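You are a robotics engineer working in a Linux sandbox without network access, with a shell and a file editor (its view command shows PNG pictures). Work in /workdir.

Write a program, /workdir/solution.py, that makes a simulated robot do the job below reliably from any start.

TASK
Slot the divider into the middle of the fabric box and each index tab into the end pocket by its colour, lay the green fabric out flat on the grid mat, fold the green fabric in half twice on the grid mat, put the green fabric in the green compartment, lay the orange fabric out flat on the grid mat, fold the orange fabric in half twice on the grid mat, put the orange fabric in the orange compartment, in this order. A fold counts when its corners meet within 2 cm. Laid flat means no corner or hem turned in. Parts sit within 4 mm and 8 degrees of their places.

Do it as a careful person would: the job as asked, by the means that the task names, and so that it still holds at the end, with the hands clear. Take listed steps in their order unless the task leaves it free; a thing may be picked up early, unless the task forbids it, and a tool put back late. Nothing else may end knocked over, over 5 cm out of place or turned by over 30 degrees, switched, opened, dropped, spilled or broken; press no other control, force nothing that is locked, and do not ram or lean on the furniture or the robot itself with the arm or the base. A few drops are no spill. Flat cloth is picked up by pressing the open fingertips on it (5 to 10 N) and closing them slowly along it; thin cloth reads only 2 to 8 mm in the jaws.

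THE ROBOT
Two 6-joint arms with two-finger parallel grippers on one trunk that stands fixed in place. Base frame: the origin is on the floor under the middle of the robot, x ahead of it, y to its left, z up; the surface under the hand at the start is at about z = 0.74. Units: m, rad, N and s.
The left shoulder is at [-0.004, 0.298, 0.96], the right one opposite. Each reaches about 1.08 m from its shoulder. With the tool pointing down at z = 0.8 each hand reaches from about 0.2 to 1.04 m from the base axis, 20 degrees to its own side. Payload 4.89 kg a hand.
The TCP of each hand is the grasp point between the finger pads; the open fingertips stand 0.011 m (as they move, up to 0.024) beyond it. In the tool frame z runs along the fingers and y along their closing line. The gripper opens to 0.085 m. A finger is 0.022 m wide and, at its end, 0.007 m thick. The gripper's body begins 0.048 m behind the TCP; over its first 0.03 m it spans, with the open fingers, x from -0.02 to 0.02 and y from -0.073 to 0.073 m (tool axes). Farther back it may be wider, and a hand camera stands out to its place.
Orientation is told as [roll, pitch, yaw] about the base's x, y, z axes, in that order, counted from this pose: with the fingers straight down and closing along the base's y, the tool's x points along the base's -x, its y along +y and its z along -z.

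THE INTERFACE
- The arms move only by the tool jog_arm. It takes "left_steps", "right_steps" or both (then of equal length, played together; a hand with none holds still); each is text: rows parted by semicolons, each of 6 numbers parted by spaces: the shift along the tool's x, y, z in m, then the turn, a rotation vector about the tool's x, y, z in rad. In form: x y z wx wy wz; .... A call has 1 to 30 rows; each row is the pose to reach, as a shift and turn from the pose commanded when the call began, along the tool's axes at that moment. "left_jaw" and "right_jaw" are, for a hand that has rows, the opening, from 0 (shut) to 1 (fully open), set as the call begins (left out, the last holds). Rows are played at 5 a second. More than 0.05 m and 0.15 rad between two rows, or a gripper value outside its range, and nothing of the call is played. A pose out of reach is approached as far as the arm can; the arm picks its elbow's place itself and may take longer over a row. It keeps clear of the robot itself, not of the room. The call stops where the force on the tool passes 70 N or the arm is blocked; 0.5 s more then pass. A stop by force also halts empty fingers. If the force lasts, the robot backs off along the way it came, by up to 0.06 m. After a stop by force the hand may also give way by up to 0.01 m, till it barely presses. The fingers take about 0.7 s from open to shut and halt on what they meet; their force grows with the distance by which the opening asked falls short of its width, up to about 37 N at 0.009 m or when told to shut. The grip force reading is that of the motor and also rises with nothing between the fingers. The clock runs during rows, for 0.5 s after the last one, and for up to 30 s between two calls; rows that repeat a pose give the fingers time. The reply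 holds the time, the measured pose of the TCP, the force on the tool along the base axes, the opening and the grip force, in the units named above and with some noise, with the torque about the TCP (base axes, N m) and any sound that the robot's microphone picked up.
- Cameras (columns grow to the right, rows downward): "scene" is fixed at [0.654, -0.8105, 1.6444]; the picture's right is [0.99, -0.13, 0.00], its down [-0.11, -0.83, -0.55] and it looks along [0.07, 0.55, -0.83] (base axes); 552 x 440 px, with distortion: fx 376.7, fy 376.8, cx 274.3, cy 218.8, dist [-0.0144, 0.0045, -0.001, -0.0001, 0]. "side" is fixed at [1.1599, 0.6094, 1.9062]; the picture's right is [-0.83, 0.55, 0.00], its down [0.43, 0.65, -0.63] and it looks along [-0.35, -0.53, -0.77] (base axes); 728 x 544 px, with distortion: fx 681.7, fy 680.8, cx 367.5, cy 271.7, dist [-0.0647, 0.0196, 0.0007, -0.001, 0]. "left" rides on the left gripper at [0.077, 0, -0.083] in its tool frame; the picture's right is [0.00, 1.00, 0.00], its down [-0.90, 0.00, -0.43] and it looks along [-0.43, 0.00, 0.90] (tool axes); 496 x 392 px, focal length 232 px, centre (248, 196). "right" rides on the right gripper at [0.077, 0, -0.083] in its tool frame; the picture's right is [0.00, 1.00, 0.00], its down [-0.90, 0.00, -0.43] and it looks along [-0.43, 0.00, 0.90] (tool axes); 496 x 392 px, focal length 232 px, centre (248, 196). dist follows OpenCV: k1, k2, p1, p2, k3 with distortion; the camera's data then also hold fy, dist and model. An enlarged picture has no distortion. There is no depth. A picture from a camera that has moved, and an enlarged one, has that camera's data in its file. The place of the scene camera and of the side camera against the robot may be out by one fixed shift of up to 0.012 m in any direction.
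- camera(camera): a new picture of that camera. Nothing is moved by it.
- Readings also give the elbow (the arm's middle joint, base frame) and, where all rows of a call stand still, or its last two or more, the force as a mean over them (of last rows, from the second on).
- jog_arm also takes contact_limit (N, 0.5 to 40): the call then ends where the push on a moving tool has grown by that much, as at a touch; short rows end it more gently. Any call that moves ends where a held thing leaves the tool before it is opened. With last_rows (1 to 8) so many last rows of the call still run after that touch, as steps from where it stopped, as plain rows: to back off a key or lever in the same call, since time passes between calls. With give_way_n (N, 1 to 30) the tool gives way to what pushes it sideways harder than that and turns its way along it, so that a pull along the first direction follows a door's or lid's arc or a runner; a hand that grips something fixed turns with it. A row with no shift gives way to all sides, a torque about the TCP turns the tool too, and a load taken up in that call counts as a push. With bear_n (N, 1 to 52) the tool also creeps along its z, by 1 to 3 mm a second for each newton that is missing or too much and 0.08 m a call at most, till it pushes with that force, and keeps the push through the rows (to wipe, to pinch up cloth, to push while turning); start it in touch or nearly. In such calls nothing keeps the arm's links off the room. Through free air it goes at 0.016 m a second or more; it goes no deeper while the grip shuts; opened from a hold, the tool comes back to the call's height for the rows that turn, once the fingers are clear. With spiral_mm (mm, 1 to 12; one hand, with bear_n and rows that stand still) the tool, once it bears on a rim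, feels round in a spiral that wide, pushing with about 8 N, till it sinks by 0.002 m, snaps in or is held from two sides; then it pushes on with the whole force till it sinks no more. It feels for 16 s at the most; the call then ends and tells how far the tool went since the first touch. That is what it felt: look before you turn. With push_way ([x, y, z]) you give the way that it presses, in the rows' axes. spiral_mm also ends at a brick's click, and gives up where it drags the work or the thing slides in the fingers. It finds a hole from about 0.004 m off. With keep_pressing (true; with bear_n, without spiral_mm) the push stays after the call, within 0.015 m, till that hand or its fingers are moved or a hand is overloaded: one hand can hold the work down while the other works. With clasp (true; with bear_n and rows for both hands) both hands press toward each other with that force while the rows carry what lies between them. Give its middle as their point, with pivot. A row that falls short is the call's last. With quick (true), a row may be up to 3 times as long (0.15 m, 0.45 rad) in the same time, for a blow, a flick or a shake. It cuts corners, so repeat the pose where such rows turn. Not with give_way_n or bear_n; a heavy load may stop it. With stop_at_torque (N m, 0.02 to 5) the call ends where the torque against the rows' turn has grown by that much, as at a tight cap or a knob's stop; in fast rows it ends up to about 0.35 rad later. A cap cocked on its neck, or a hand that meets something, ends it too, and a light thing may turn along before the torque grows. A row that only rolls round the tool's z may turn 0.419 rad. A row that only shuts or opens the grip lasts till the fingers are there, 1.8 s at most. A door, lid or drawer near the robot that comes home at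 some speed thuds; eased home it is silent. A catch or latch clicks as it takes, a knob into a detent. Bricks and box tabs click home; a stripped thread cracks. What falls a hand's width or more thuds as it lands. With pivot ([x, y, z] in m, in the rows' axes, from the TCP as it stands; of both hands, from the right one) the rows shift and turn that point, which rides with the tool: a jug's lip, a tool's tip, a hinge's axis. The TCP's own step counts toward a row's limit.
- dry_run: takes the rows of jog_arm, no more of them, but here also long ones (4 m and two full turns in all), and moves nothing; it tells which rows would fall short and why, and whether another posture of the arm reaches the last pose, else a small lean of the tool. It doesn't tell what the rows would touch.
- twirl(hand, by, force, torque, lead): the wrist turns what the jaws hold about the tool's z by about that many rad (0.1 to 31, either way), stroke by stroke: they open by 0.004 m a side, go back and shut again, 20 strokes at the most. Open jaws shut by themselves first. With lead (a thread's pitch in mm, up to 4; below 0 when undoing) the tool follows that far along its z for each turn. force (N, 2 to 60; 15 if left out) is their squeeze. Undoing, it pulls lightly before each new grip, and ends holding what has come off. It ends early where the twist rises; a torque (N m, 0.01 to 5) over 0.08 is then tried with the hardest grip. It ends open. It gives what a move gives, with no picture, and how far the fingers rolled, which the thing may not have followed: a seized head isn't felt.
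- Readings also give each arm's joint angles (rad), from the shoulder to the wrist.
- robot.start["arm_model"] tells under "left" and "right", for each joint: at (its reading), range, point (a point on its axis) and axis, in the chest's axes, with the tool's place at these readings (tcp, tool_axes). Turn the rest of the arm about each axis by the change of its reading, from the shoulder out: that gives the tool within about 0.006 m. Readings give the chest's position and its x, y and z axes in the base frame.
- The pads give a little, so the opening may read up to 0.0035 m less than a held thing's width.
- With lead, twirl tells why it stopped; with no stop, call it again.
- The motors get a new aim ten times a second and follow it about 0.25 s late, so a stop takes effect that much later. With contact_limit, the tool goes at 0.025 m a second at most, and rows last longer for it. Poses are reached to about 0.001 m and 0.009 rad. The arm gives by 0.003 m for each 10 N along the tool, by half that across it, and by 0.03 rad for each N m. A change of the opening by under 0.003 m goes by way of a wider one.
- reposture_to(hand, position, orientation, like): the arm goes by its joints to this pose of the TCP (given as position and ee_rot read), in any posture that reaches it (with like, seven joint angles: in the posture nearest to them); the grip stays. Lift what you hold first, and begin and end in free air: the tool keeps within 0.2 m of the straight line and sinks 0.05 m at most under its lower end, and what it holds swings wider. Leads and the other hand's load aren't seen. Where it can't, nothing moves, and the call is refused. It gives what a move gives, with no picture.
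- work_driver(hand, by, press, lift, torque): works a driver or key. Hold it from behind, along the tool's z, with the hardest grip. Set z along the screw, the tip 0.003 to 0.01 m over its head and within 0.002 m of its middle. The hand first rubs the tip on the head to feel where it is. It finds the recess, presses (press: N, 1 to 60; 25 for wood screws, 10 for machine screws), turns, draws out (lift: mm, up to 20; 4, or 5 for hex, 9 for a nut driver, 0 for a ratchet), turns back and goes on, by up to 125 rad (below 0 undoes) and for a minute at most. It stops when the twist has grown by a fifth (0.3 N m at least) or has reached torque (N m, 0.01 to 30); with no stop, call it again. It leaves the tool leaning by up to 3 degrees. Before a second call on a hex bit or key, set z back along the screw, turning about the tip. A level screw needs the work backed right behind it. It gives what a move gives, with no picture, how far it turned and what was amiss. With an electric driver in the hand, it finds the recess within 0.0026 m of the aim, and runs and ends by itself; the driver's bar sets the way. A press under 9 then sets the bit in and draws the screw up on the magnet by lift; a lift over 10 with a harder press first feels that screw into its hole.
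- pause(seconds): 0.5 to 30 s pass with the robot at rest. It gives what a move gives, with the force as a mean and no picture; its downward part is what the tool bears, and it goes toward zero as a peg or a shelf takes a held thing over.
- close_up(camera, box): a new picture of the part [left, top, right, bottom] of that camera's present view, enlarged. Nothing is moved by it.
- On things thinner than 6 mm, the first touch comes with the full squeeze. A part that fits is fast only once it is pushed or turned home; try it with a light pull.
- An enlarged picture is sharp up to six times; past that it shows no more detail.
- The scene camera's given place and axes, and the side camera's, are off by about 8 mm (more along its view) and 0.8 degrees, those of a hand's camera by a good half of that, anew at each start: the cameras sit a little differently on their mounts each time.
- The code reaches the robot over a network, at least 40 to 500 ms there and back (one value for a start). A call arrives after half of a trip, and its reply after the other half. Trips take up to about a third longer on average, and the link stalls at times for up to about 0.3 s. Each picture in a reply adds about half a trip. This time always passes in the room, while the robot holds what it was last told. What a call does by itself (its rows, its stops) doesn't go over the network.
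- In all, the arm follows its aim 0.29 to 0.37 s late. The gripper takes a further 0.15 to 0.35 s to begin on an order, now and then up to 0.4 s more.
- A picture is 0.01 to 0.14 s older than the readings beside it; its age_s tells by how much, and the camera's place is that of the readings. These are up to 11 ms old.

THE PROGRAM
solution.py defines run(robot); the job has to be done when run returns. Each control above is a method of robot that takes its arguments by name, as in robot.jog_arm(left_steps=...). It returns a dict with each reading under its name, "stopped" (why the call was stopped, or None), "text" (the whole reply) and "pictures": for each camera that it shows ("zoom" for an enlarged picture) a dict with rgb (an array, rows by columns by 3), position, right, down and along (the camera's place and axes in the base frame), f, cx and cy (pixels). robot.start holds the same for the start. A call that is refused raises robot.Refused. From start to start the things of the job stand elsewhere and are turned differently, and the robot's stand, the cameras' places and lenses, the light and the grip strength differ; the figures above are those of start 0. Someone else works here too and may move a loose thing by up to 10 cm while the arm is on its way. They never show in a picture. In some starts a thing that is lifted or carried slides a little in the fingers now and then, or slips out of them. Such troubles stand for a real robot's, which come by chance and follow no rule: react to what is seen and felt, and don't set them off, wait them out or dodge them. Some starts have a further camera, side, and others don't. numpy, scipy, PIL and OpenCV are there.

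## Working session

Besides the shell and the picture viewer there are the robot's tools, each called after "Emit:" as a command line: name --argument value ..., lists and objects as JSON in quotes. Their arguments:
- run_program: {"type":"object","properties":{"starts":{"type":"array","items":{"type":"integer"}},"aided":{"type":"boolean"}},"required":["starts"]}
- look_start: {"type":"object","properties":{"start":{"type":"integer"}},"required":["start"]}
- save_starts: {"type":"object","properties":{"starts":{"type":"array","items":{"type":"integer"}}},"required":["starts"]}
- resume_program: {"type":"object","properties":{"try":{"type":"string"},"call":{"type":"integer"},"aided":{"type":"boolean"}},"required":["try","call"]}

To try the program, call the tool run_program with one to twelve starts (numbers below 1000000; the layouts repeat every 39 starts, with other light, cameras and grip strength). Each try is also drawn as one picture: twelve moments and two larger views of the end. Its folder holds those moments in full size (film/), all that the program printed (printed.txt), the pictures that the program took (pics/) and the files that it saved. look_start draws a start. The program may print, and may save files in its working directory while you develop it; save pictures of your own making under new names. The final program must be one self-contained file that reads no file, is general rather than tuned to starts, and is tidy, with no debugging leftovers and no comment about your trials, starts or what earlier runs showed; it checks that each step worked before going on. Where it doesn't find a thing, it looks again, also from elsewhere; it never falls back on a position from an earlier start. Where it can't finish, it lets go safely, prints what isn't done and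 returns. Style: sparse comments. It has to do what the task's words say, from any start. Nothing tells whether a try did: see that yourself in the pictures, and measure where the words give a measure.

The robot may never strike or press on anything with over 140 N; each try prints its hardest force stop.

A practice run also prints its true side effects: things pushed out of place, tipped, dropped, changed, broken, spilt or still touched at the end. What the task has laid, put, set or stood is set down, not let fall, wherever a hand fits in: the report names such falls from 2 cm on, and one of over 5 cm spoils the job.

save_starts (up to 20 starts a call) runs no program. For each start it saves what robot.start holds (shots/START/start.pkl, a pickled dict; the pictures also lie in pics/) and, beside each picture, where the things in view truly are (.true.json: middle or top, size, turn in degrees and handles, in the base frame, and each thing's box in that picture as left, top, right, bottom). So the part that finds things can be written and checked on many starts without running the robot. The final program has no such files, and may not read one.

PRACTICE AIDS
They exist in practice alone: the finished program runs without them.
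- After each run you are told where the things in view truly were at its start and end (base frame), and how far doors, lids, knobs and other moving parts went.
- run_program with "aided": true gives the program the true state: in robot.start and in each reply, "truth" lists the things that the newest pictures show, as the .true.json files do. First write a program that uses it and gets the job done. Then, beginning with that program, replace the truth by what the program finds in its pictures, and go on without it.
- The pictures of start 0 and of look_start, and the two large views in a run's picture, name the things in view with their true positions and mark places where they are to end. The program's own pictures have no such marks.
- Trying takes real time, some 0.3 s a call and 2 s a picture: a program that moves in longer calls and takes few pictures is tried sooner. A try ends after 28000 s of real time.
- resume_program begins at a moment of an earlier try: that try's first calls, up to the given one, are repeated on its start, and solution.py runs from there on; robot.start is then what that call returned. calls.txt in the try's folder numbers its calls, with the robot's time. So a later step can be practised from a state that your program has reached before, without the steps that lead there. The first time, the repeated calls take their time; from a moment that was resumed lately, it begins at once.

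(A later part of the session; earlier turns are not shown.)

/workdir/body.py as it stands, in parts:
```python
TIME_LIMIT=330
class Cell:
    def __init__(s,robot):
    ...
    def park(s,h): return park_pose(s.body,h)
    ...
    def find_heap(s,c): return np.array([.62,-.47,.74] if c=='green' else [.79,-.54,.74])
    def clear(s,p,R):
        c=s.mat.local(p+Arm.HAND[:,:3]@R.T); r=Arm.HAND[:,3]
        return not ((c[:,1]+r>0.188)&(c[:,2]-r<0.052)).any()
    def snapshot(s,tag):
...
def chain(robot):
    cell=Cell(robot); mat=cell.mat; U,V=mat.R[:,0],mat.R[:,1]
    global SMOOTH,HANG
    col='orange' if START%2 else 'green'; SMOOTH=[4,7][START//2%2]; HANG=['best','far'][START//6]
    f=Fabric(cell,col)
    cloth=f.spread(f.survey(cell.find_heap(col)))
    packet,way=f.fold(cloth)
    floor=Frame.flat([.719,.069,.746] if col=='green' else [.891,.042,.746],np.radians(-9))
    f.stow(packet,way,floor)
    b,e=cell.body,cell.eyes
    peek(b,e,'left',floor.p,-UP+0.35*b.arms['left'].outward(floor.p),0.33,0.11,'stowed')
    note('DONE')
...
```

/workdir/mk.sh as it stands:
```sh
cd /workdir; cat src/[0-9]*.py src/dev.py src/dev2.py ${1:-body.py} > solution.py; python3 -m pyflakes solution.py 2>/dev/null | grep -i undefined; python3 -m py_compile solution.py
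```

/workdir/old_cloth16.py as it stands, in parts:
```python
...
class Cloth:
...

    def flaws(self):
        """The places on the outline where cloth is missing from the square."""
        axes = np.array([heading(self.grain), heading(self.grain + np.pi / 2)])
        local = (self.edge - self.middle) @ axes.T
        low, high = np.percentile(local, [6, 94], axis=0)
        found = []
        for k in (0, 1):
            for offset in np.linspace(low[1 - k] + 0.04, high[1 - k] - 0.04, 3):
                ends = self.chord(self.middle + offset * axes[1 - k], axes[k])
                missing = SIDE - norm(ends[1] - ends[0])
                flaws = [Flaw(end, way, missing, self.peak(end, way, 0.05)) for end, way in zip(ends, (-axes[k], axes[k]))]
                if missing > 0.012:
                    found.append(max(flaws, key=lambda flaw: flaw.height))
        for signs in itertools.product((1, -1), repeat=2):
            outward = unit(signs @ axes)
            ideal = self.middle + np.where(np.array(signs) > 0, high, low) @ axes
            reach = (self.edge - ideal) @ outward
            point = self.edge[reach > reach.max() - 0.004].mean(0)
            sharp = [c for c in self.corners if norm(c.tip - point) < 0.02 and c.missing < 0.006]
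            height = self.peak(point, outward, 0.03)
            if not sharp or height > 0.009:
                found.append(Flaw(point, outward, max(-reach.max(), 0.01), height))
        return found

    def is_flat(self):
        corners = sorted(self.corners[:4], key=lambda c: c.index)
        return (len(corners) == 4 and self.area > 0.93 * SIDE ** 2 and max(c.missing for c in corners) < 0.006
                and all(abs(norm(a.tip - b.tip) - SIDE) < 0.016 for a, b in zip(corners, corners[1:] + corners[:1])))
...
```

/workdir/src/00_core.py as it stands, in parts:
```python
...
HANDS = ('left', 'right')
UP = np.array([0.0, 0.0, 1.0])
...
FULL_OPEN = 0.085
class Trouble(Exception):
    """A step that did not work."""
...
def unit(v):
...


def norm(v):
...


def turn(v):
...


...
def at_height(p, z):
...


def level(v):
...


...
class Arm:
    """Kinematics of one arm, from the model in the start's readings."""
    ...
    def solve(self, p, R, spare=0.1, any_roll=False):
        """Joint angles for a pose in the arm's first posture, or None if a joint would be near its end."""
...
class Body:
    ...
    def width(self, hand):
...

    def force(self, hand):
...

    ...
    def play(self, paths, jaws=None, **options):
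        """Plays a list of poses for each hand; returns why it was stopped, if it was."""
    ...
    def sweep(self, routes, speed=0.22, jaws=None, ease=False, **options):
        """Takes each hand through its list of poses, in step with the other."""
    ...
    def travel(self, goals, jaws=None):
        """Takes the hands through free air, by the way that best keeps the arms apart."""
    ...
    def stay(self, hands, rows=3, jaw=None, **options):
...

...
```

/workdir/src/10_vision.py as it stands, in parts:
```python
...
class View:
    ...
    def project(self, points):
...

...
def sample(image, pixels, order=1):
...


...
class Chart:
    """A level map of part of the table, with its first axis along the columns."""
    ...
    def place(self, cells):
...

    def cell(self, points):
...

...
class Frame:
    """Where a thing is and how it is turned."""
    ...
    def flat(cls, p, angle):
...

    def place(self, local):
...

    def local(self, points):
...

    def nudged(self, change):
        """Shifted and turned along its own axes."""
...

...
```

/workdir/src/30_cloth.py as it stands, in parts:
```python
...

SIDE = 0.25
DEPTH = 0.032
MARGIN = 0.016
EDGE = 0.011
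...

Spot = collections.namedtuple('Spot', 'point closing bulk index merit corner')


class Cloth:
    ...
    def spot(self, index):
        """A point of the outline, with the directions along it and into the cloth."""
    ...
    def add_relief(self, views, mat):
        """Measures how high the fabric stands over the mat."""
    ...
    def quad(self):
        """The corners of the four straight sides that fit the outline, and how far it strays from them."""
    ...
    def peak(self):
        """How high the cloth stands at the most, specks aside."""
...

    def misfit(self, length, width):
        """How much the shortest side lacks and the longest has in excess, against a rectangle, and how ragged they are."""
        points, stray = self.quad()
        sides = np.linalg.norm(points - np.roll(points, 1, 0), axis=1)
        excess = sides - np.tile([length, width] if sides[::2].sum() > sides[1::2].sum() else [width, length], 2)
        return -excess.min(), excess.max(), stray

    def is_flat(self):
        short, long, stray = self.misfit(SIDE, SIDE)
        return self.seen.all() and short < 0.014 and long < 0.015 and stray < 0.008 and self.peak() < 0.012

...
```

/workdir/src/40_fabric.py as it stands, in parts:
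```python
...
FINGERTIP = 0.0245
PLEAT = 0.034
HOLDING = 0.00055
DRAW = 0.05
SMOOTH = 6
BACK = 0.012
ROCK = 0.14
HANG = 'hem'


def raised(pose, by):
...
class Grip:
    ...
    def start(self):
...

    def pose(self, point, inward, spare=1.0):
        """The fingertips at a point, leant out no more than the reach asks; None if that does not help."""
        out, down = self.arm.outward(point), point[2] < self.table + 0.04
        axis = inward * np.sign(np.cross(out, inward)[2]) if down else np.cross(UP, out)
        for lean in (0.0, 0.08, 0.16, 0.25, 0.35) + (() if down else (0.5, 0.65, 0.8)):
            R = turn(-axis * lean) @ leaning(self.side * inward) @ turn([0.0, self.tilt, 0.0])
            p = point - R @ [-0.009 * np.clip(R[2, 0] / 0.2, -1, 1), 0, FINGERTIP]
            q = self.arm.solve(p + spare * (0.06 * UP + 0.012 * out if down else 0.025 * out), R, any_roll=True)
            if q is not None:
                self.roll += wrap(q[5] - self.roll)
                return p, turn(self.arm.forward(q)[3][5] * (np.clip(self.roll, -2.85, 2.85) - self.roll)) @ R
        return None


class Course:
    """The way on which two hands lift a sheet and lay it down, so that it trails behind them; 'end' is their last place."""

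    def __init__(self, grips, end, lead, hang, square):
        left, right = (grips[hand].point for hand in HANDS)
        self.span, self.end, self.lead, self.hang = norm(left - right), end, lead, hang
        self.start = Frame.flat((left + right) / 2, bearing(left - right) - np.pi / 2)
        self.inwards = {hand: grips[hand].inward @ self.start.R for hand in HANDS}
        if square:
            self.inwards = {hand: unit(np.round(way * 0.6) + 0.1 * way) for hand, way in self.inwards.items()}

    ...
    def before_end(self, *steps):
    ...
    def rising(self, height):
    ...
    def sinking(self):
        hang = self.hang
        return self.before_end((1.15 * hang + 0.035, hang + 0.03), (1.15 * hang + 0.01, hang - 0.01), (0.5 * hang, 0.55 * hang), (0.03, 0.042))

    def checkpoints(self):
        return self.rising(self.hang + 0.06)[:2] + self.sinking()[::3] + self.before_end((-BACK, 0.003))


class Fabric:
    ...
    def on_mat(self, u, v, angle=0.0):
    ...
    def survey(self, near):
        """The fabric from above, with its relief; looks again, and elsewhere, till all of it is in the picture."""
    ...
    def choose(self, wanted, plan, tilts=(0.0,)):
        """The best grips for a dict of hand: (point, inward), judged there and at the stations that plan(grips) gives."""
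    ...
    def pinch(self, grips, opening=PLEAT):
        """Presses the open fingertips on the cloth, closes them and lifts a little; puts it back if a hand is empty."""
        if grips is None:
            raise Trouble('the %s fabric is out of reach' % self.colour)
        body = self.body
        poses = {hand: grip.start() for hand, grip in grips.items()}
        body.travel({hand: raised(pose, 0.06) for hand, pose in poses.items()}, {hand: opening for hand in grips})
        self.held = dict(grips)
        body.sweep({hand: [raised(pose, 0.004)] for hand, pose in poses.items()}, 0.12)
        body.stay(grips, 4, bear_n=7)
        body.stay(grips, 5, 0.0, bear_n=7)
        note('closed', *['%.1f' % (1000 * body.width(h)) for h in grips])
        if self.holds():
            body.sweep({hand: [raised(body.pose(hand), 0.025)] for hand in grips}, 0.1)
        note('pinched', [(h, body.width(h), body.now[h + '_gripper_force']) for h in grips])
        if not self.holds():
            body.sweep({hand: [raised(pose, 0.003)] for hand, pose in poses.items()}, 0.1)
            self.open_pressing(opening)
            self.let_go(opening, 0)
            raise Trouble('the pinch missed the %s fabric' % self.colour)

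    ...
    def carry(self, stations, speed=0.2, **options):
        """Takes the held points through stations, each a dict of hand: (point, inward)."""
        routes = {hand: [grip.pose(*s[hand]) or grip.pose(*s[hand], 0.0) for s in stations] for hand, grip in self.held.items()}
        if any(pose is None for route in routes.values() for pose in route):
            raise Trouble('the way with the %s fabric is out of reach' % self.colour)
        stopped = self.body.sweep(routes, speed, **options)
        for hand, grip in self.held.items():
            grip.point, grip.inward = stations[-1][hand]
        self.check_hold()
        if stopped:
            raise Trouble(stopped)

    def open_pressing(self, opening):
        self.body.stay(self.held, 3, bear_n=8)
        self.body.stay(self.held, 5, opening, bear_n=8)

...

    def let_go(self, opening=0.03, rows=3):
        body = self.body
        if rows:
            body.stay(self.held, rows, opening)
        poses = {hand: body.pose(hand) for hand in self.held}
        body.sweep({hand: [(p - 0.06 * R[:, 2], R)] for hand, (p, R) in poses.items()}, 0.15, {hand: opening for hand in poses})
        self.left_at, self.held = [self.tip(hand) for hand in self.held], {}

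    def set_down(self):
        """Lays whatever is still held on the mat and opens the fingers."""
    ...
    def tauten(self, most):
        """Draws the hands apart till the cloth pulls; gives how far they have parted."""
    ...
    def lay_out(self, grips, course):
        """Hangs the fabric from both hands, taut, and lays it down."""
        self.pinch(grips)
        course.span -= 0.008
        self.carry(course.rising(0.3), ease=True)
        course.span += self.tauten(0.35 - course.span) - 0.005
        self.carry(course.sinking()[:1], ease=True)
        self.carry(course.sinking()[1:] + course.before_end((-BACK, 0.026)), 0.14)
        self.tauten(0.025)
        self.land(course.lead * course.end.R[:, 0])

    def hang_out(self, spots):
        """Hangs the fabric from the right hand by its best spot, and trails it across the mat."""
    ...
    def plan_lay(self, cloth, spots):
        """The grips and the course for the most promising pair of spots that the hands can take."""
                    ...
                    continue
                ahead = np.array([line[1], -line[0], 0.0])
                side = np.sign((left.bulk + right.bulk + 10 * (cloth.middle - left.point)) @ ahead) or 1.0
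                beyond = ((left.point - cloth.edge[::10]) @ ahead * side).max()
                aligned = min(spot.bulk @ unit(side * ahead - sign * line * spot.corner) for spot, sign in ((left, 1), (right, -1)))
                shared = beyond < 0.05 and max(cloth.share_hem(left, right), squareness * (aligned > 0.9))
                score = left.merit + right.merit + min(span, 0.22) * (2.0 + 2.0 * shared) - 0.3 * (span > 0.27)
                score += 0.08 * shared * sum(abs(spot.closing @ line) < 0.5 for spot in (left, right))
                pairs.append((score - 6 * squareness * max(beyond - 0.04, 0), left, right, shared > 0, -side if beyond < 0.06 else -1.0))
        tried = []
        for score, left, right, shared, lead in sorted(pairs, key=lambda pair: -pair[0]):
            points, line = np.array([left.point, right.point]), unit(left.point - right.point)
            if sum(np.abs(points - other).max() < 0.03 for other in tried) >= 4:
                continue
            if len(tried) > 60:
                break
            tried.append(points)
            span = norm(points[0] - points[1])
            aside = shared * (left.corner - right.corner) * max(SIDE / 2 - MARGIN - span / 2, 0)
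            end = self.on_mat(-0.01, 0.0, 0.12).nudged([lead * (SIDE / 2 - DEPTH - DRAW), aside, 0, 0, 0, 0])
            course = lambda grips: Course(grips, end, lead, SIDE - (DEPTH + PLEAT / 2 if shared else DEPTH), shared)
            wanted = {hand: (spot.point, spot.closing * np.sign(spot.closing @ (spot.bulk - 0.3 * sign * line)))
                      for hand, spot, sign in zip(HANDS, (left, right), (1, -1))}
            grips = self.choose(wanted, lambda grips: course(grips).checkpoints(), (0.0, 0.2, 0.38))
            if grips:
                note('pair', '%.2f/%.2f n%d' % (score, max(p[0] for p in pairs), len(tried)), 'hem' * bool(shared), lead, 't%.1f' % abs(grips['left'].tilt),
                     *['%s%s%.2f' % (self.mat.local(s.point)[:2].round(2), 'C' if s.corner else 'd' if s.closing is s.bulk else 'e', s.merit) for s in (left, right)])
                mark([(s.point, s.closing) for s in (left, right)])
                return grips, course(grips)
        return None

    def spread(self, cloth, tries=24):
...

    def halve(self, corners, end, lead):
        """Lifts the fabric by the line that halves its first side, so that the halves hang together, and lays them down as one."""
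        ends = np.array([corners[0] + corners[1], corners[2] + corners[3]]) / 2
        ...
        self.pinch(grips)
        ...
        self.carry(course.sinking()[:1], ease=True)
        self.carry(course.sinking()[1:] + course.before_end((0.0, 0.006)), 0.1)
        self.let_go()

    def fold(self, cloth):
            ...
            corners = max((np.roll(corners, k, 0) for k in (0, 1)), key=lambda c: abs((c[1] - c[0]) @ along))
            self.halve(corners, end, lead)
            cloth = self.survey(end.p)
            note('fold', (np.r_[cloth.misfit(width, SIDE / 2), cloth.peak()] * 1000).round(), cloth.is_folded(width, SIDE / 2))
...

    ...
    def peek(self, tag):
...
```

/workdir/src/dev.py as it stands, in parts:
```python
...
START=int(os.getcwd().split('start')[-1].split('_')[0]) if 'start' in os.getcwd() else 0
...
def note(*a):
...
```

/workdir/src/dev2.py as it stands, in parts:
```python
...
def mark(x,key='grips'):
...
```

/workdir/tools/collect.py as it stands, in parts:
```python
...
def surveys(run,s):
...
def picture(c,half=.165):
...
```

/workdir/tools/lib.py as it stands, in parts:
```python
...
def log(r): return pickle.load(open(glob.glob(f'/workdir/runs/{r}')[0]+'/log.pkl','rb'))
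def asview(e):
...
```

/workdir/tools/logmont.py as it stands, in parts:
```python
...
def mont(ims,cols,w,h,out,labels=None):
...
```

View /workdir/view/a.png

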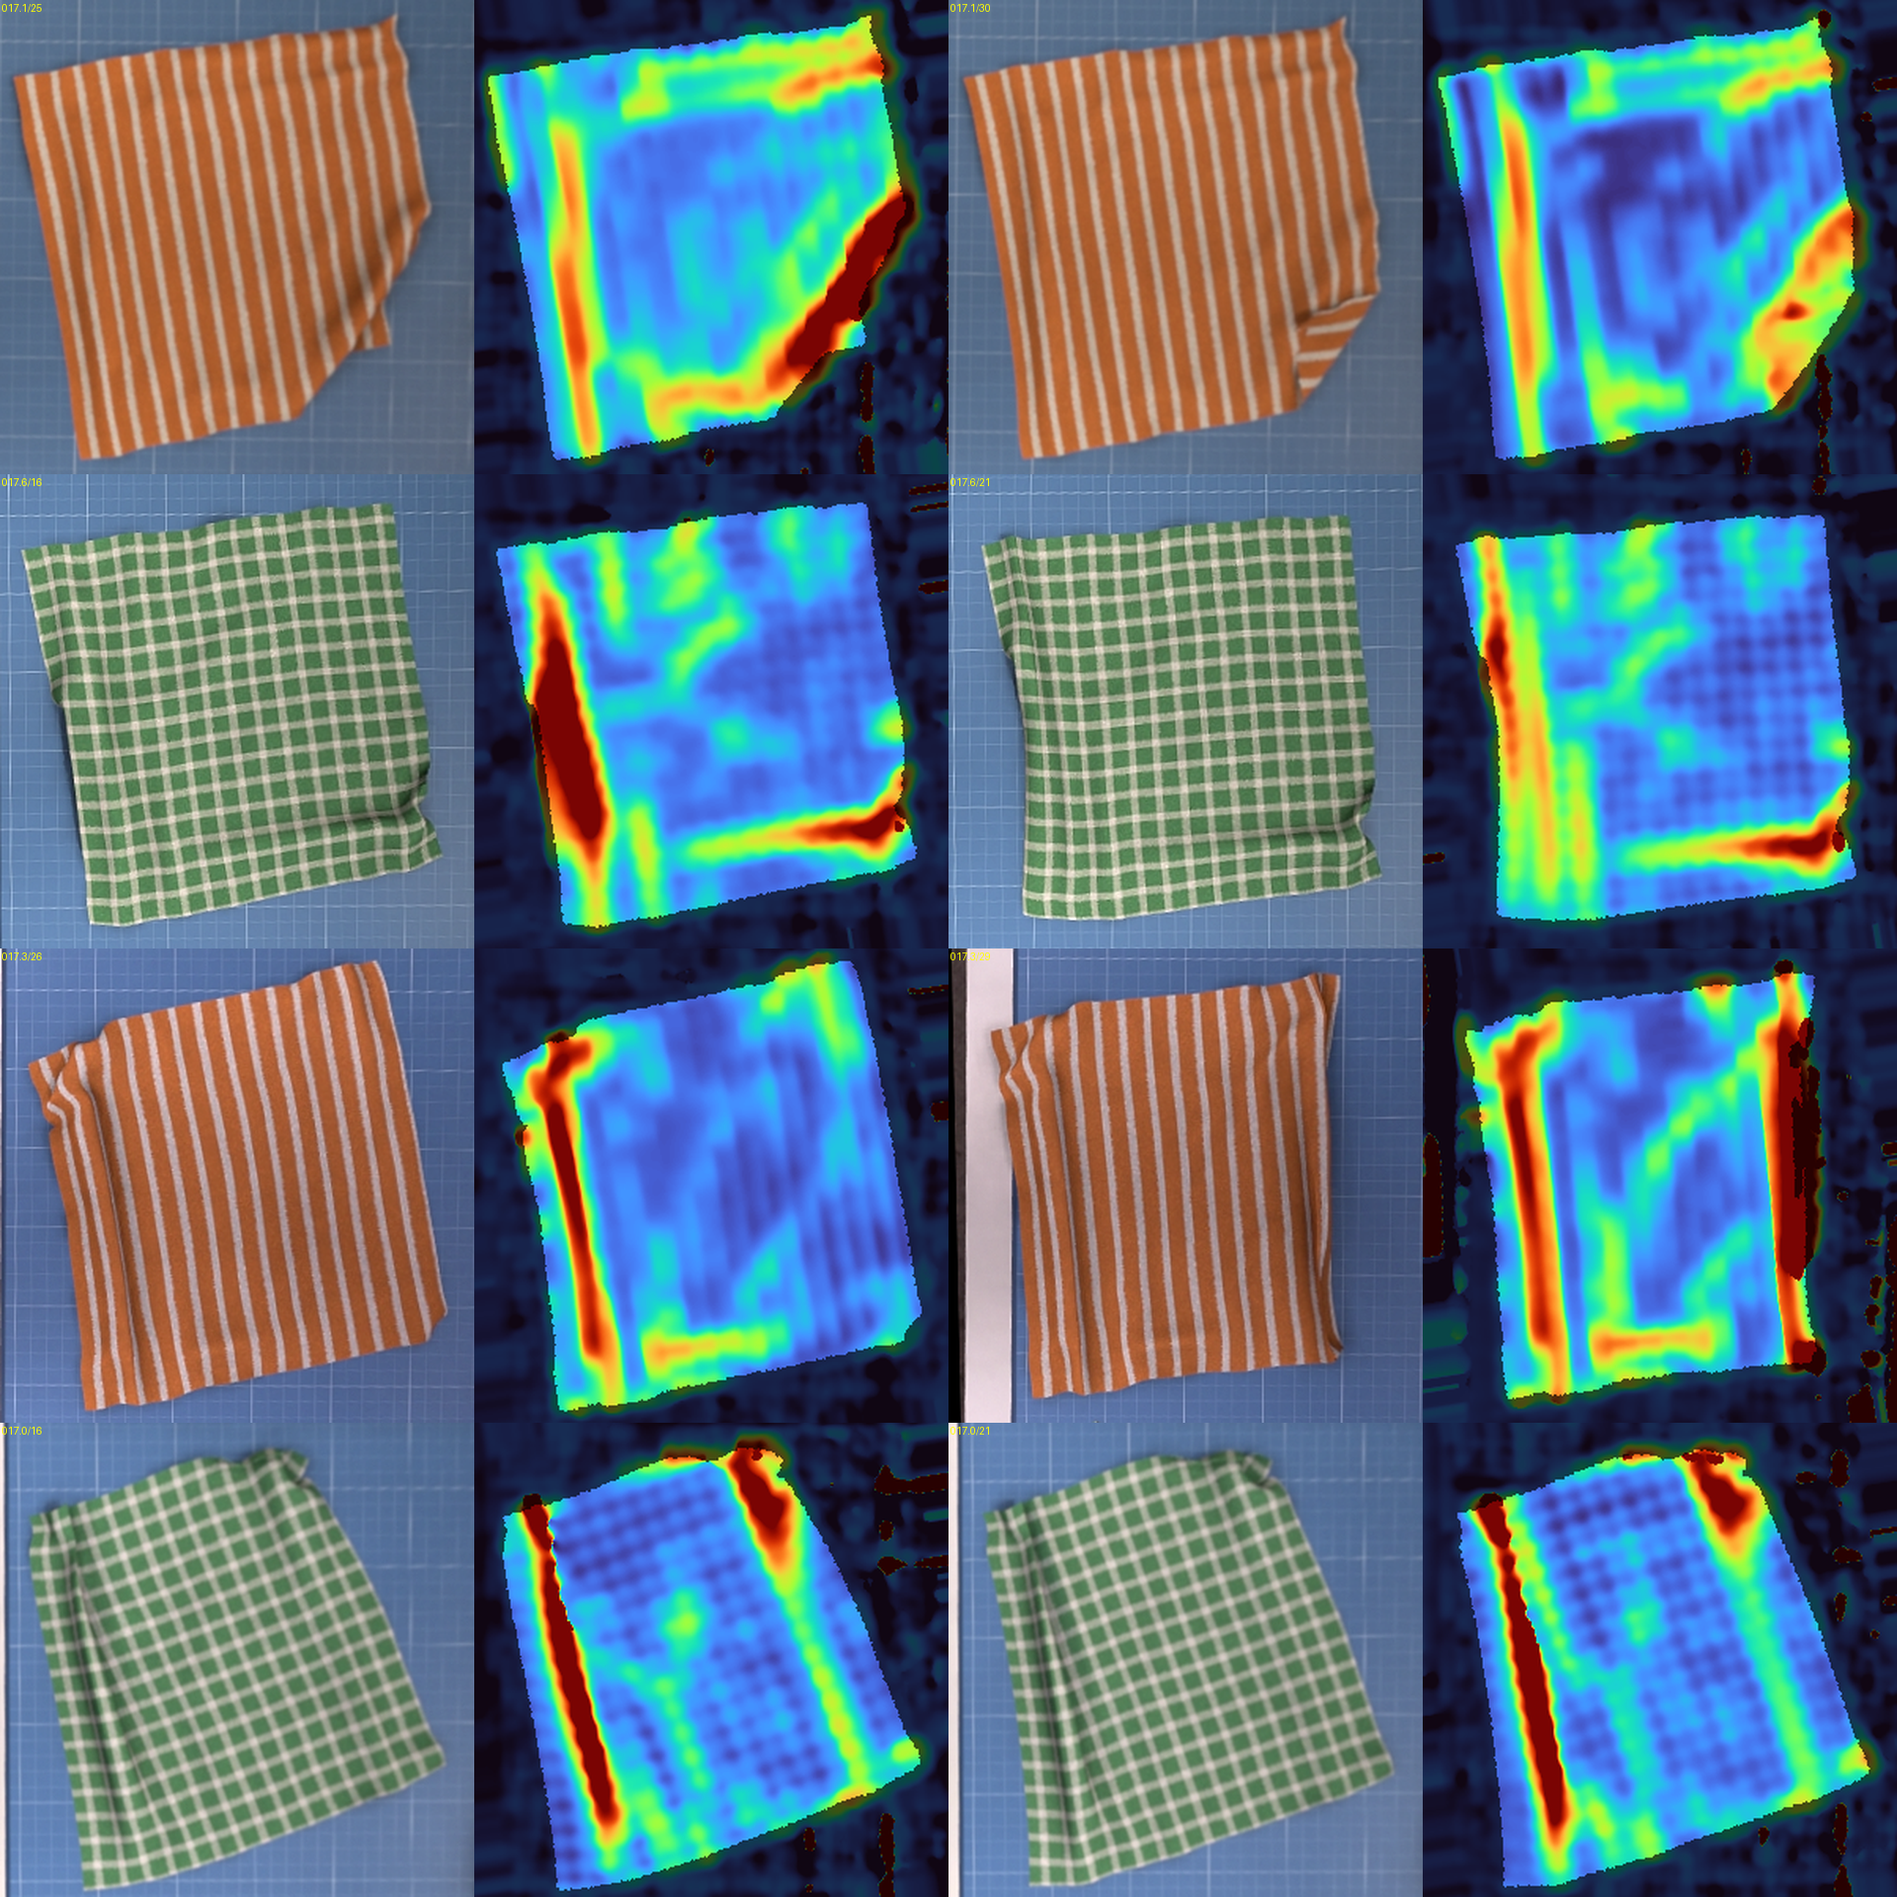

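```bash
cd /workdir && sed -n '/def wipe/,/def spread/p' old_fabric14.py | cut -c1-200 | head -90; cd tools && python3 - <<'EOF'
from lib import *
MT=Frame.flat([.725,-.226,.74],np.radians(-9))
ims=[];L=[]
for s in range(12):
    lg=log('014_start%d'%s); sv=[(k,e) for k,e in enumerate(lg) if e['tag']=='survey']
    for (k,e),(k2,e2) in zip(sv,sv[1:]):
        if e.get('strokes'):
            for kk,ee in ((k,e),(k2,e2)):
                v=asview(ee); ch=Chart(at_height(MT.p,.742),(.18,.18),.0012,np.radians(-9))
                im=cv2.remap(v.rgb,v.project(ch.points).astype(np.float32),None,cv2.INTER_LINEAR)
                im=np.clip(im*(170/max(np.percentile(im,85),60)),0,255).astype(np.uint8)
                if ee is e:
                  for a,b,d,inw in e['strokes']:
                    P=lambda p:tuple(int(x) for x in ch.cell(p)); cl=(255,0,0) if inw else (255,255,0)
                    cv2.arrowedLine(im,P(b),P(d),cl,1); cv2.circle(im,P(a),3,cl,-1)
                ims.append(im[::-1]); L.append('%d/%d'%(s,kk))
print(len(ims)); mont(ims[:48],8,240,240,'../view/a.png',L[:48])
EOF
```

```text
    def wipe(self, grips, wiper, holder, stroke, inward=False):
        body = self.body
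        poses = {hand: grip.start() for hand, grip in grips.items()}
        if inward:
            poses[wiper] = poses[wiper][0] + stroke / 2 + 0.004 * unit(stroke), poses[wiper][1]
        body.travel({hand: raised(pose, 0.055) for hand, pose in poses.items()}, {hand: 0.0 for hand in grips})
        body.sweep({hand: [raised(pose, 0.005)] for hand, pose in poses.items()}, 0.15)
        if inward:
            body.stay(grips, 3, bear_n=WIPE)
            body.play({hand: [(body.pose(hand)[0] - unit(stroke) * s, body.pose(hand)[1]) for s in np.linspace(0.005, 0.045, 8)] for hand in grips}, bear_n=WIPE)
        else:
            body.stay([holder], 3, bear_n=2 * WIPE + 6, keep_pressing=True)
            grip = grips[wiper]
            leg = body.leg(wiper, body.pose(wiper), raised(grip.pose(grip.point + stroke, grip.inward), 0.005))
            shares = np.r_[0, 0, np.linspace(0, 1, 2 + int(norm(stroke) / 0.01))]
            stopped = body.play({wiper: [leg(s) for s in shares]}, bear_n=WIPE)
            note('w', wiper[0], '%.2f' % norm(grips[wiper].tilt), body.force(holder).round(0), body.force(wiper).round(0), stopped or '')
        body.sweep({hand: [raised(body.pose(hand), 0.055)] for hand in grips})

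    def iron(self, cloth, inward=False):
        done = []
        for flaw in sorted(cloth.flaws(), key=lambda flaw: -flaw.missing)[:STROKES]:
            plan = self.plan_wipe(cloth, flaw)
            if plan:
                grips, wiper, holder, stroke = plan
                done.append((grips[holder].point, grips[wiper].point, grips[wiper].point + stroke, inward))
                self.wipe(*plan, inward)
            else:
                note('no stroke', self.mat.local(flaw.point)[:2].round(2))
        mark(done, 'strokes')

    def spread(self, near, tries=24):
28
```

View /workdir/view/a.png

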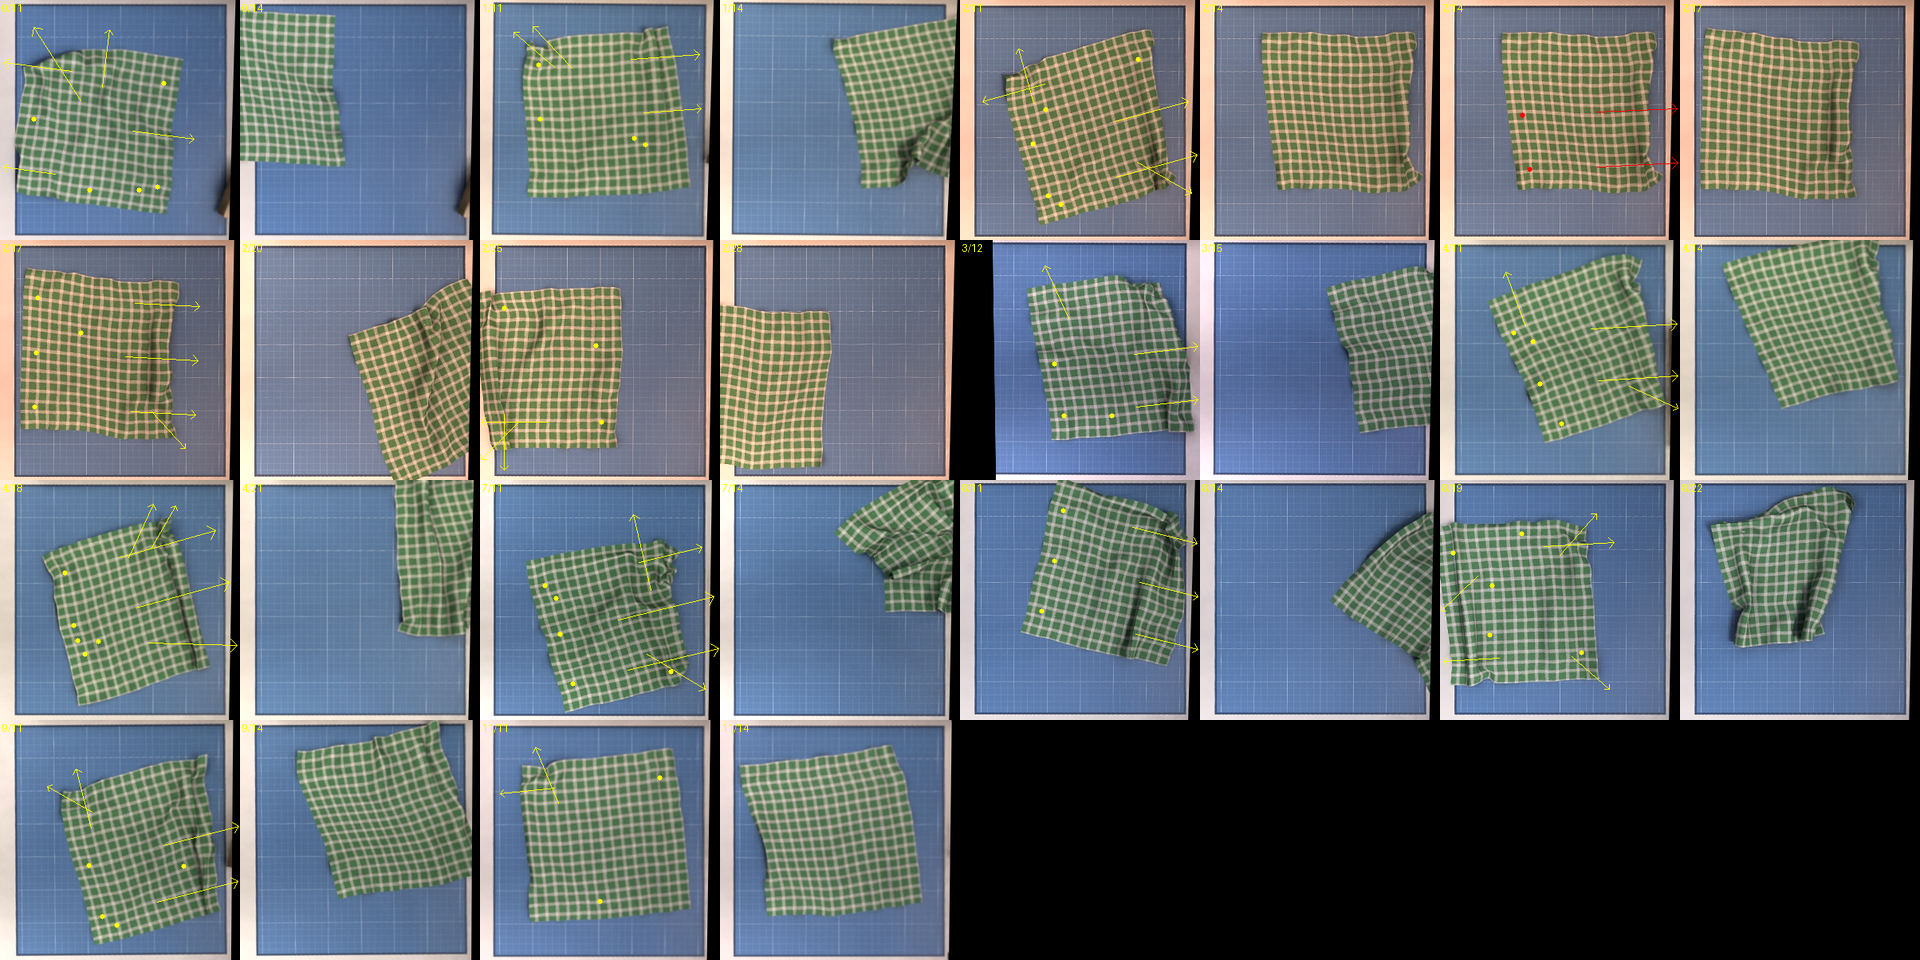

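```bash
cd /workdir && cp src/40_fabric.py old_fabric17.py && cp src/30_cloth.py old_cloth17.py && python3 - <<'EOF'
import re
p='src/30_cloth.py'; s=open(p).read()
s=s.replace("SIDE = 0.25\n","SIDE = 0.245\n").replace("MARGIN = 0.016","MARGIN = 0.02")
s=s.replace("""Spot = collections.namedtuple('Spot', 'point closing bulk index merit corner')
""","""Spot = collections.namedtuple('Spot', 'point closing bulk index merit corner')
Flaw = collections.namedtuple('Flaw', 'size foot outward astride')
""")
s=s.replace('''    def misfit(self, length, width):''','''    def flaws(self):
        """Ridges and turned-in places near the rim, worst first, each with its inner foot and the way out."""
        corners, found = self.quad()[0], []
        depths, middle = np.arange(0.0, 0.13, 0.002), corners.mean(0)
        for a, b in zip(corners, np.roll(corners, -1, 0)):
            along, out = unit(b - a), np.cross(unit(b - a), UP)
            stations = [(a + along * s, out * np.sign(out @ (a - middle))) for s in np.linspace(0.02, norm(b - a) - 0.02, 7)]
            for k, (point, outward) in enumerate([(a, unit(a - middle))] + stations):
                strip = point - depths[:, None, None] * outward + np.linspace(-0.008, 0.008, 5)[:, None] * np.cross(UP, outward)
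                on = sample(self.mask, self.chart.cell(strip), 0)
                heights = (sample(self.height, self.map.cell(strip)) * on).mean(1)
                gap = int(on[:, 2].argmax())
                top = int(heights[:38].argmax())
                size = heights[top] * (1.0 if k in (1, 7) else 0.8) + 0.7 * max(depths[gap] - 0.002, 0)
                first = min(max(top + 4, 2 * gap + 2), 45)
                rough = np.array([heights[i:i + 8].max() for i in range(first, 52)])
                foot = first + int((np.maximum(rough, 0.004) + 0.0001 * np.arange(len(rough))).argmin())
                rims = [i for i in range(gap + 1, top - 5) if heights[i:i + 4].max() < 0.0045 and on[i:i + 4].all() and foot - i < 28]
                if on[foot:foot + 8].all():
                    found.append(Flaw(size, point - depths[foot] * outward, outward, depths[foot - rims[-1] - 4] if rims else 0.0))
        return sorted(found, key=lambda flaw: -flaw.size)

    def is_square(self):
        short, long, stray = self.misfit(SIDE, SIDE)
        return self.area > 0.046 and short < 0.065 and long < 0.03 and stray < 0.05

    def misfit(self, length, width):''')
s=s.replace("short < 0.014 and long < 0.015 and stray < 0.008","short < 0.012 and long < 0.018 and stray < 0.008")
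open(p,'w').write(s)

p='src/40_fabric.py'; s=open(p).read()
s=s.replace("DRAW = 0.05\nSMOOTH = 6\nBACK = 0.012\nROCK = 0.14\nHANG = 'hem'\n","DRAW = 0.045\nBACK = 0.012\nOPENINGS = (0.036, 0.05, 0.059, 0.066, 0.072, 0.077)\nROCK = 0.03\nASTRIDE = False\nSINGLE = False\n")
s=s.replace("def pose(self, point, inward, spare=1.0):","def pose(self, point, inward, draw=0.0, spare=1.0):")
s=s.replace("""            q = self.arm.solve(p + spare * (0.06 * UP + 0.012 * out if down else 0.025 * out), R, any_roll=True)
""","""            beyond = (0.06 * UP + 0.012 * out if down else 0.025 * out) - draw * inward * (inward @ out < 0)
            q = self.arm.solve(p + spare * beyond, R, any_roll=True)
""")
s=s.replace("grip.pose(*s[hand]) or grip.pose(*s[hand], 0.0)","grip.pose(*s[hand]) or grip.pose(*s[hand], spare=0.0)")
s=s.replace("grip.point, grip.inward = stations[-1][hand]","grip.point, grip.inward = stations[-1][hand][:2]")
s=s.replace("""    def __init__(self, grips, end, lead, hang, square):
        left, right = (grips[hand].point for hand in HANDS)
        self.span, self.end, self.lead, self.hang = norm(left - right), end, lead, hang
""","""    def __init__(self, grips, end, lead, hang, square, brink=None):
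        left, right = (grips[hand].point for hand in HANDS)
        self.span, self.end, self.lead, self.hang, self.brink = norm(left - right), end, lead, hang, brink
""")
s=s.replace("""        hang = self.hang
        return self.before_end(""","""        hang = self.hang
        if self.brink:
            return self.before_end((self.brink + 0.04, hang + 0.03), (self.brink + 0.04, 0.08), (self.brink - 0.06, 0.055), (0.03, 0.042))
        return self.before_end(""")
s=s.replace("""    def checkpoints(self):
        return self.rising(self.hang + 0.06)[:2] + self.sinking()[::3] + self.before_end((-BACK, 0.003))
""","""    def landing(self, draw):
        return [{hand: place + (draw,) for hand, place in self.before_end((-BACK, 0.026))[0].items()}]

    def checkpoints(self, draw=0.0):
        return self.rising(self.hang + 0.06)[:2] + self.sinking()[::3] + self.landing(draw)
""")
a=s.index("    def open_pressing"); b=s.index("    def let_go")
s=s[:a]+'''    def part(self, widest, spread=0.0):
        """Opens the pressed fingers step by step while the hands draw outward, so that the inner fingers push nothing back."""
        body = self.body
        body.stay(self.held, 3, bear_n=10)
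        middle = np.mean([self.tip(hand) for hand in self.held], axis=0)
        for opening in OPENINGS:
            step = opening - max(body.jaws[hand] for hand in self.held)
            if step < 0.004 or opening > widest:
                continue
            paths = {}
            for hand, grip in self.held.items():
                p, R = body.pose(hand)
                shift = -0.75 * step * grip.side * level(R[:, 1]) + spread * level(self.tip(hand) - middle)
                shift *= body.arms[hand].solve(p + shift, R, 0.05) is not None and self.cell.clear(p + shift, R, opening)
                paths[hand] = [(p + s * shift, R) for s in (0.1, 0.45, 0.8, 1.0)]
            body.play(paths, dict.fromkeys(paths, opening), bear_n=10)
        note('parted', *['%s %.0f' % (body.force(h).round(0), 1000 * body.width(h)) for h in self.held])
        self.peek('parted')
        self.let_go(body.jaws[next(iter(self.held))], 0)

    def land(self, way):
        """Sets the held edge down so that it points ahead, and stretches the pleats out."""
        body = self.body
        body.sweep({hand: [(body.pose(hand)[0] - way * BACK - 0.023 * UP, body.pose(hand)[1])] for hand in self.held}, 0.1)
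        self.part(WIDEST, 0.0015)

    def smooth(self, flaw):
        """Pins the cloth inside a flaw with one finger and sweeps the flaw out with the other."""
        body, opening = self.body, flaw.astride * ASTRIDE
        point = flaw.foot + flaw.outward * (opening / 2 if opening else -0.007)
        for hand in ('right', 'left'):
            grips = self.choose({hand: (point, -flaw.outward)}, lambda _: [{hand: (at_height(point, self.mat.p[2]) + 0.04 * flaw.outward, -flaw.outward)}])
            if grips:
                p, R = grips[hand].start()
                tip, rock = p + FINGERTIP * R[:, 2], turn(np.cross(flaw.outward, UP) * (0.0 if opening else ROCK))
                pose = tip + rock @ (p - tip), rock @ R
                body.travel({**{h: self.cell.park(h) for h in HANDS}, hand: raised(pose, 0.05)}, {hand: opening})
                self.held = grips
                body.sweep({hand: [raised(pose, 0.004)]}, 0.12)
                self.peek('before')
                self.part(opening + 0.04 if opening else FULL_OPEN)
                return [(point, point + flaw.outward * opening / 2, point + 0.077 * flaw.outward, bool(opening))]
        return []

    def iron(self, cloth):
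        done = []
        for flaw in cloth.flaws():
            if len(done) < 3 and (flaw.size > 0.008 or not done) and all(norm(flaw.foot - stroke[0]) > 0.07 for stroke in done):
                note('flaw', self.mat.local(flaw.foot)[:2].round(2), '%.0f %.0f' % (1000 * flaw.size, 1000 * flaw.astride))
                done += self.smooth(flaw)
        mark(done, 'strokes')

'''+s[b:]
s=s.replace("""            self.open_pressing(opening)
            self.let_go(opening, 0)
""","""            self.part(0.05)
""")
s=s.replace("""course.before_end((-BACK, 0.026)), 0.14)
        self.tauten(0.025)
""","""course.landing(DRAW), 0.14)
""")
s=s.replace("""            end = self.on_mat(-0.01, 0.0, 0.12).nudged([lead * (SIDE / 2 - DEPTH - DRAW), aside, 0, 0, 0, 0])
            course = lambda grips: Course(grips, end, lead, SIDE - (DEPTH + PLEAT / 2 if shared else DEPTH), shared)
""","""            end = (self.on_mat(0.0, 0.0, 0.08) if lead < 0 else self.on_mat(-0.015, 0.015, 0.18)).nudged([lead * (SIDE / 2 - DEPTH - 0.03), aside, 0, 0, 0, 0])
            brink = self.mat.local(end.p)[0] + 0.2 + 0.02 if lead > 0 else None
            course = lambda grips: Course(grips, end, lead, SIDE - (DEPTH + PLEAT / 2 if shared else DEPTH), shared, brink)
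""")
s=s.replace("grips = self.choose(wanted, lambda grips: course(grips).checkpoints(), (0.0, 0.2, 0.38))","grips = self.choose(wanted, lambda grips: course(grips).checkpoints(0.6 * DRAW), (0.0, 0.2, 0.38))")
s=s.replace("""                pairs.append((score - 6""","""                score += 0.15 * (side < 0 and cloth.area > 0.046)
                pairs.append((score - 6""")
a=s.index("    def spread"); b=s.index("    def halve")
s=s[:a]+'''    def spread(self, cloth, tries=40):
        idle = ironed = 0
        for k in range(tries + 1):
            note('cloth %.4f' % cloth.area, ['%s %.2f %.0f' % (self.mat.local(c.tip)[:2].round(2), c.merit, 1000 * c.missing) for c in cloth.corners])
            if cloth.area > 0.045:
                note('misfit', (np.r_[cloth.misfit(SIDE, SIDE), cloth.peak()] * 1000).round(), 'FLAT' * bool(cloth.is_flat()))
            if cloth.is_flat():
                return cloth
            if k == tries or self.body.now['time'] > TIME_LIMIT:
                raise Trouble('the %s fabric does not lie flat' % self.colour)
            self.diag = cloth.area > 0.038
            if cloth.is_square() and ironed < 3:
                self.iron(cloth)
                cloth, ironed = self.survey(cloth.middle), ironed + 1
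                continue
            used = lambda spot: any(norm(spot.point - point) < 0.05 for point in self.left_at)
            spots = [spot._replace(merit=spot.merit - 0.1 * used(spot) + self.cell.chance.uniform(0, 0.05)) for spot in cloth.spots()]
            plan = self.plan_lay(cloth, spots) if idle < 3 else None
            try:
                if plan:
                    self.lay_out(*plan)
                else:
                    self.hang_out(spots)
            except Trouble as trouble:
                note(trouble)
                self.set_down()
            before, cloth = cloth, self.survey(self.mat.place([-0.02, 0.0, 0.0]) if self.mat.local(self.left_at[0])[1] > -0.2 else cloth.middle)
            idle, ironed = 0 if not plan or cloth.area > 0.047 else idle + (cloth.area < before.area + 0.003), 0

    def halve_strip(self, corners, end, lead):
        """The same with one hand, for a strip that is stiff enough across."""
        along = (corners[1] - corners[0] + corners[2] - corners[3]) / 2
        hang, inward = (norm(along) - PLEAT) / 2, unit(along) * np.sign(along @ end.R[:, 0])
        station = lambda s, z: {'right': (end.place([lead * ((hang - PLEAT / 2) / 2 - s), 0, z]), end.R[:, 0])}
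        grips = self.choose({'right': (corners.mean(0), inward)}, lambda _: [station(0.0, 0.006)])
        mark([(corners.mean(0), inward)])
        self.pinch(grips)
        self.carry([{'right': (grips['right'].point + (hang + 0.025) * UP, inward)}], 0.12)
        self.carry([station(1.15 * hang + 0.035, hang + 0.03)], ease=True)
        self.cell.snapshot('strip')
        self.carry([station(*step) for step in ((1.15 * hang + 0.01, hang - 0.01), (0.5 * hang, 0.55 * hang), (0.03, 0.042), (0.0, 0.006))], 0.1)
        self.let_go()

'''+s[b:]
s=s.replace("            self.halve(corners, end, lead)\n","            (self.halve_strip if SINGLE and lead > 0 else self.halve)(corners, end, lead)\n")
s=s.replace("course.before_end((0.0, 0.006)), 0.1)","course.before_end((0.0, 0.006)), 0.1)")
open(p,'w').write(s)

p='body.py'; s=open(p).read()
s=s.replace("TIME_LIMIT=330","TIME_LIMIT=300")
s=s.replace("""    def clear(s,p,R):
        c=s.mat.local(p+Arm.HAND[:,:3]@R.T); r=Arm.HAND[:,3]
""","""    def clear(s,p,R,opening=0.034):
        H=np.vstack([Arm.HAND,[[0,k*(opening/2+d),z,r] for k in(1,-1) for d,z,r in((.003,.005,.012),(.012,-.03,.018))]])
        c=s.mat.local(p+H[:,:3]@R.T); r=H[:,3]
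""")
s=s.replace("""    global SMOOTH,HANG
    col='orange' if START%2 else 'green'; SMOOTH=[4,7][START//2%2]; HANG=['best','far'][START//6]
""","""    global ROCK,ASTRIDE,WIDEST,SINGLE
    col='green'; ROCK=[.03,.012,.05][START%3]; ASTRIDE=START%3==2; WIDEST=[.06,.067][START//6]; SINGLE=START%2
""")
open(p,'w').write(s)
EOF
sh mk.sh; cat tools/fakerun.py | head -30; cd tools; python3 - <<'EOF'
from collect import *
ims=[];L=[]
for s,ks in ((1,(25,30)),(6,(16,21)),(3,(26,29)),(0,(11,21)),(7,(18,21)),(11,(15,31))):
    for c in surveys('017',s):
        if int(c.name.split('/')[1]) in ks:
            c.add_relief(c.views,MT); ch,im=picture(c,.15); im=im.copy(); done=[]
            for f in c.flaws():
                if len(done)<3 and f.size>.008 and all(norm(f.foot-d)>.07 for d in done):
                    done.append(f.foot); P=lambda p:tuple(int(x) for x in ch.cell(p))
                    cv2.arrowedLine(im,P(f.foot),P(f.foot+f.outward*(f.astride or .07)),(255,0,0) if f.astride else (255,255,0),2)
            ims+=[im[::-1]]; L+=[c.name+' %s'%c.is_square()]
mont(ims,6,300,300,'../view/a.png',L)
EOF
```

```text
import sys,os; sys.path.insert(0,'/workdir/tools')
from fake import *
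os.makedirs('/tmp/fk',exist_ok=True); os.chdir('/tmp/fk')
for n in map(int,sys.argv[1:]):
    if os.path.exists('notes.txt'): os.remove('notes.txt')
    G={}; exec(compile(open('/workdir/solution.py').read(),'sol','exec'),G); G['START']=n
    f=Fake(n); f.green=n%2==0
    f.scenes=[(-.06,-.26,1,.05,.05,1) if f.green else (.1,-.33,-1.3,.05,.05,1),(-.03,-.02,.78 if n%4<2 else 2.36,.125,.125,0),(-.02,.02,.12 if n%3 else 1.7,.125,.125,.1),(0,0,.1,.112,.125,1),(0,0,.15,.125,.125,1),(-.02,.02,-.7,.063,.125,1),(-.04,.05,.85,.063,.063,1)]
    G['run'](f); print(os.popen("grep -v -E 'pinched|pull' notes.txt | cut -c1-200").read())
```

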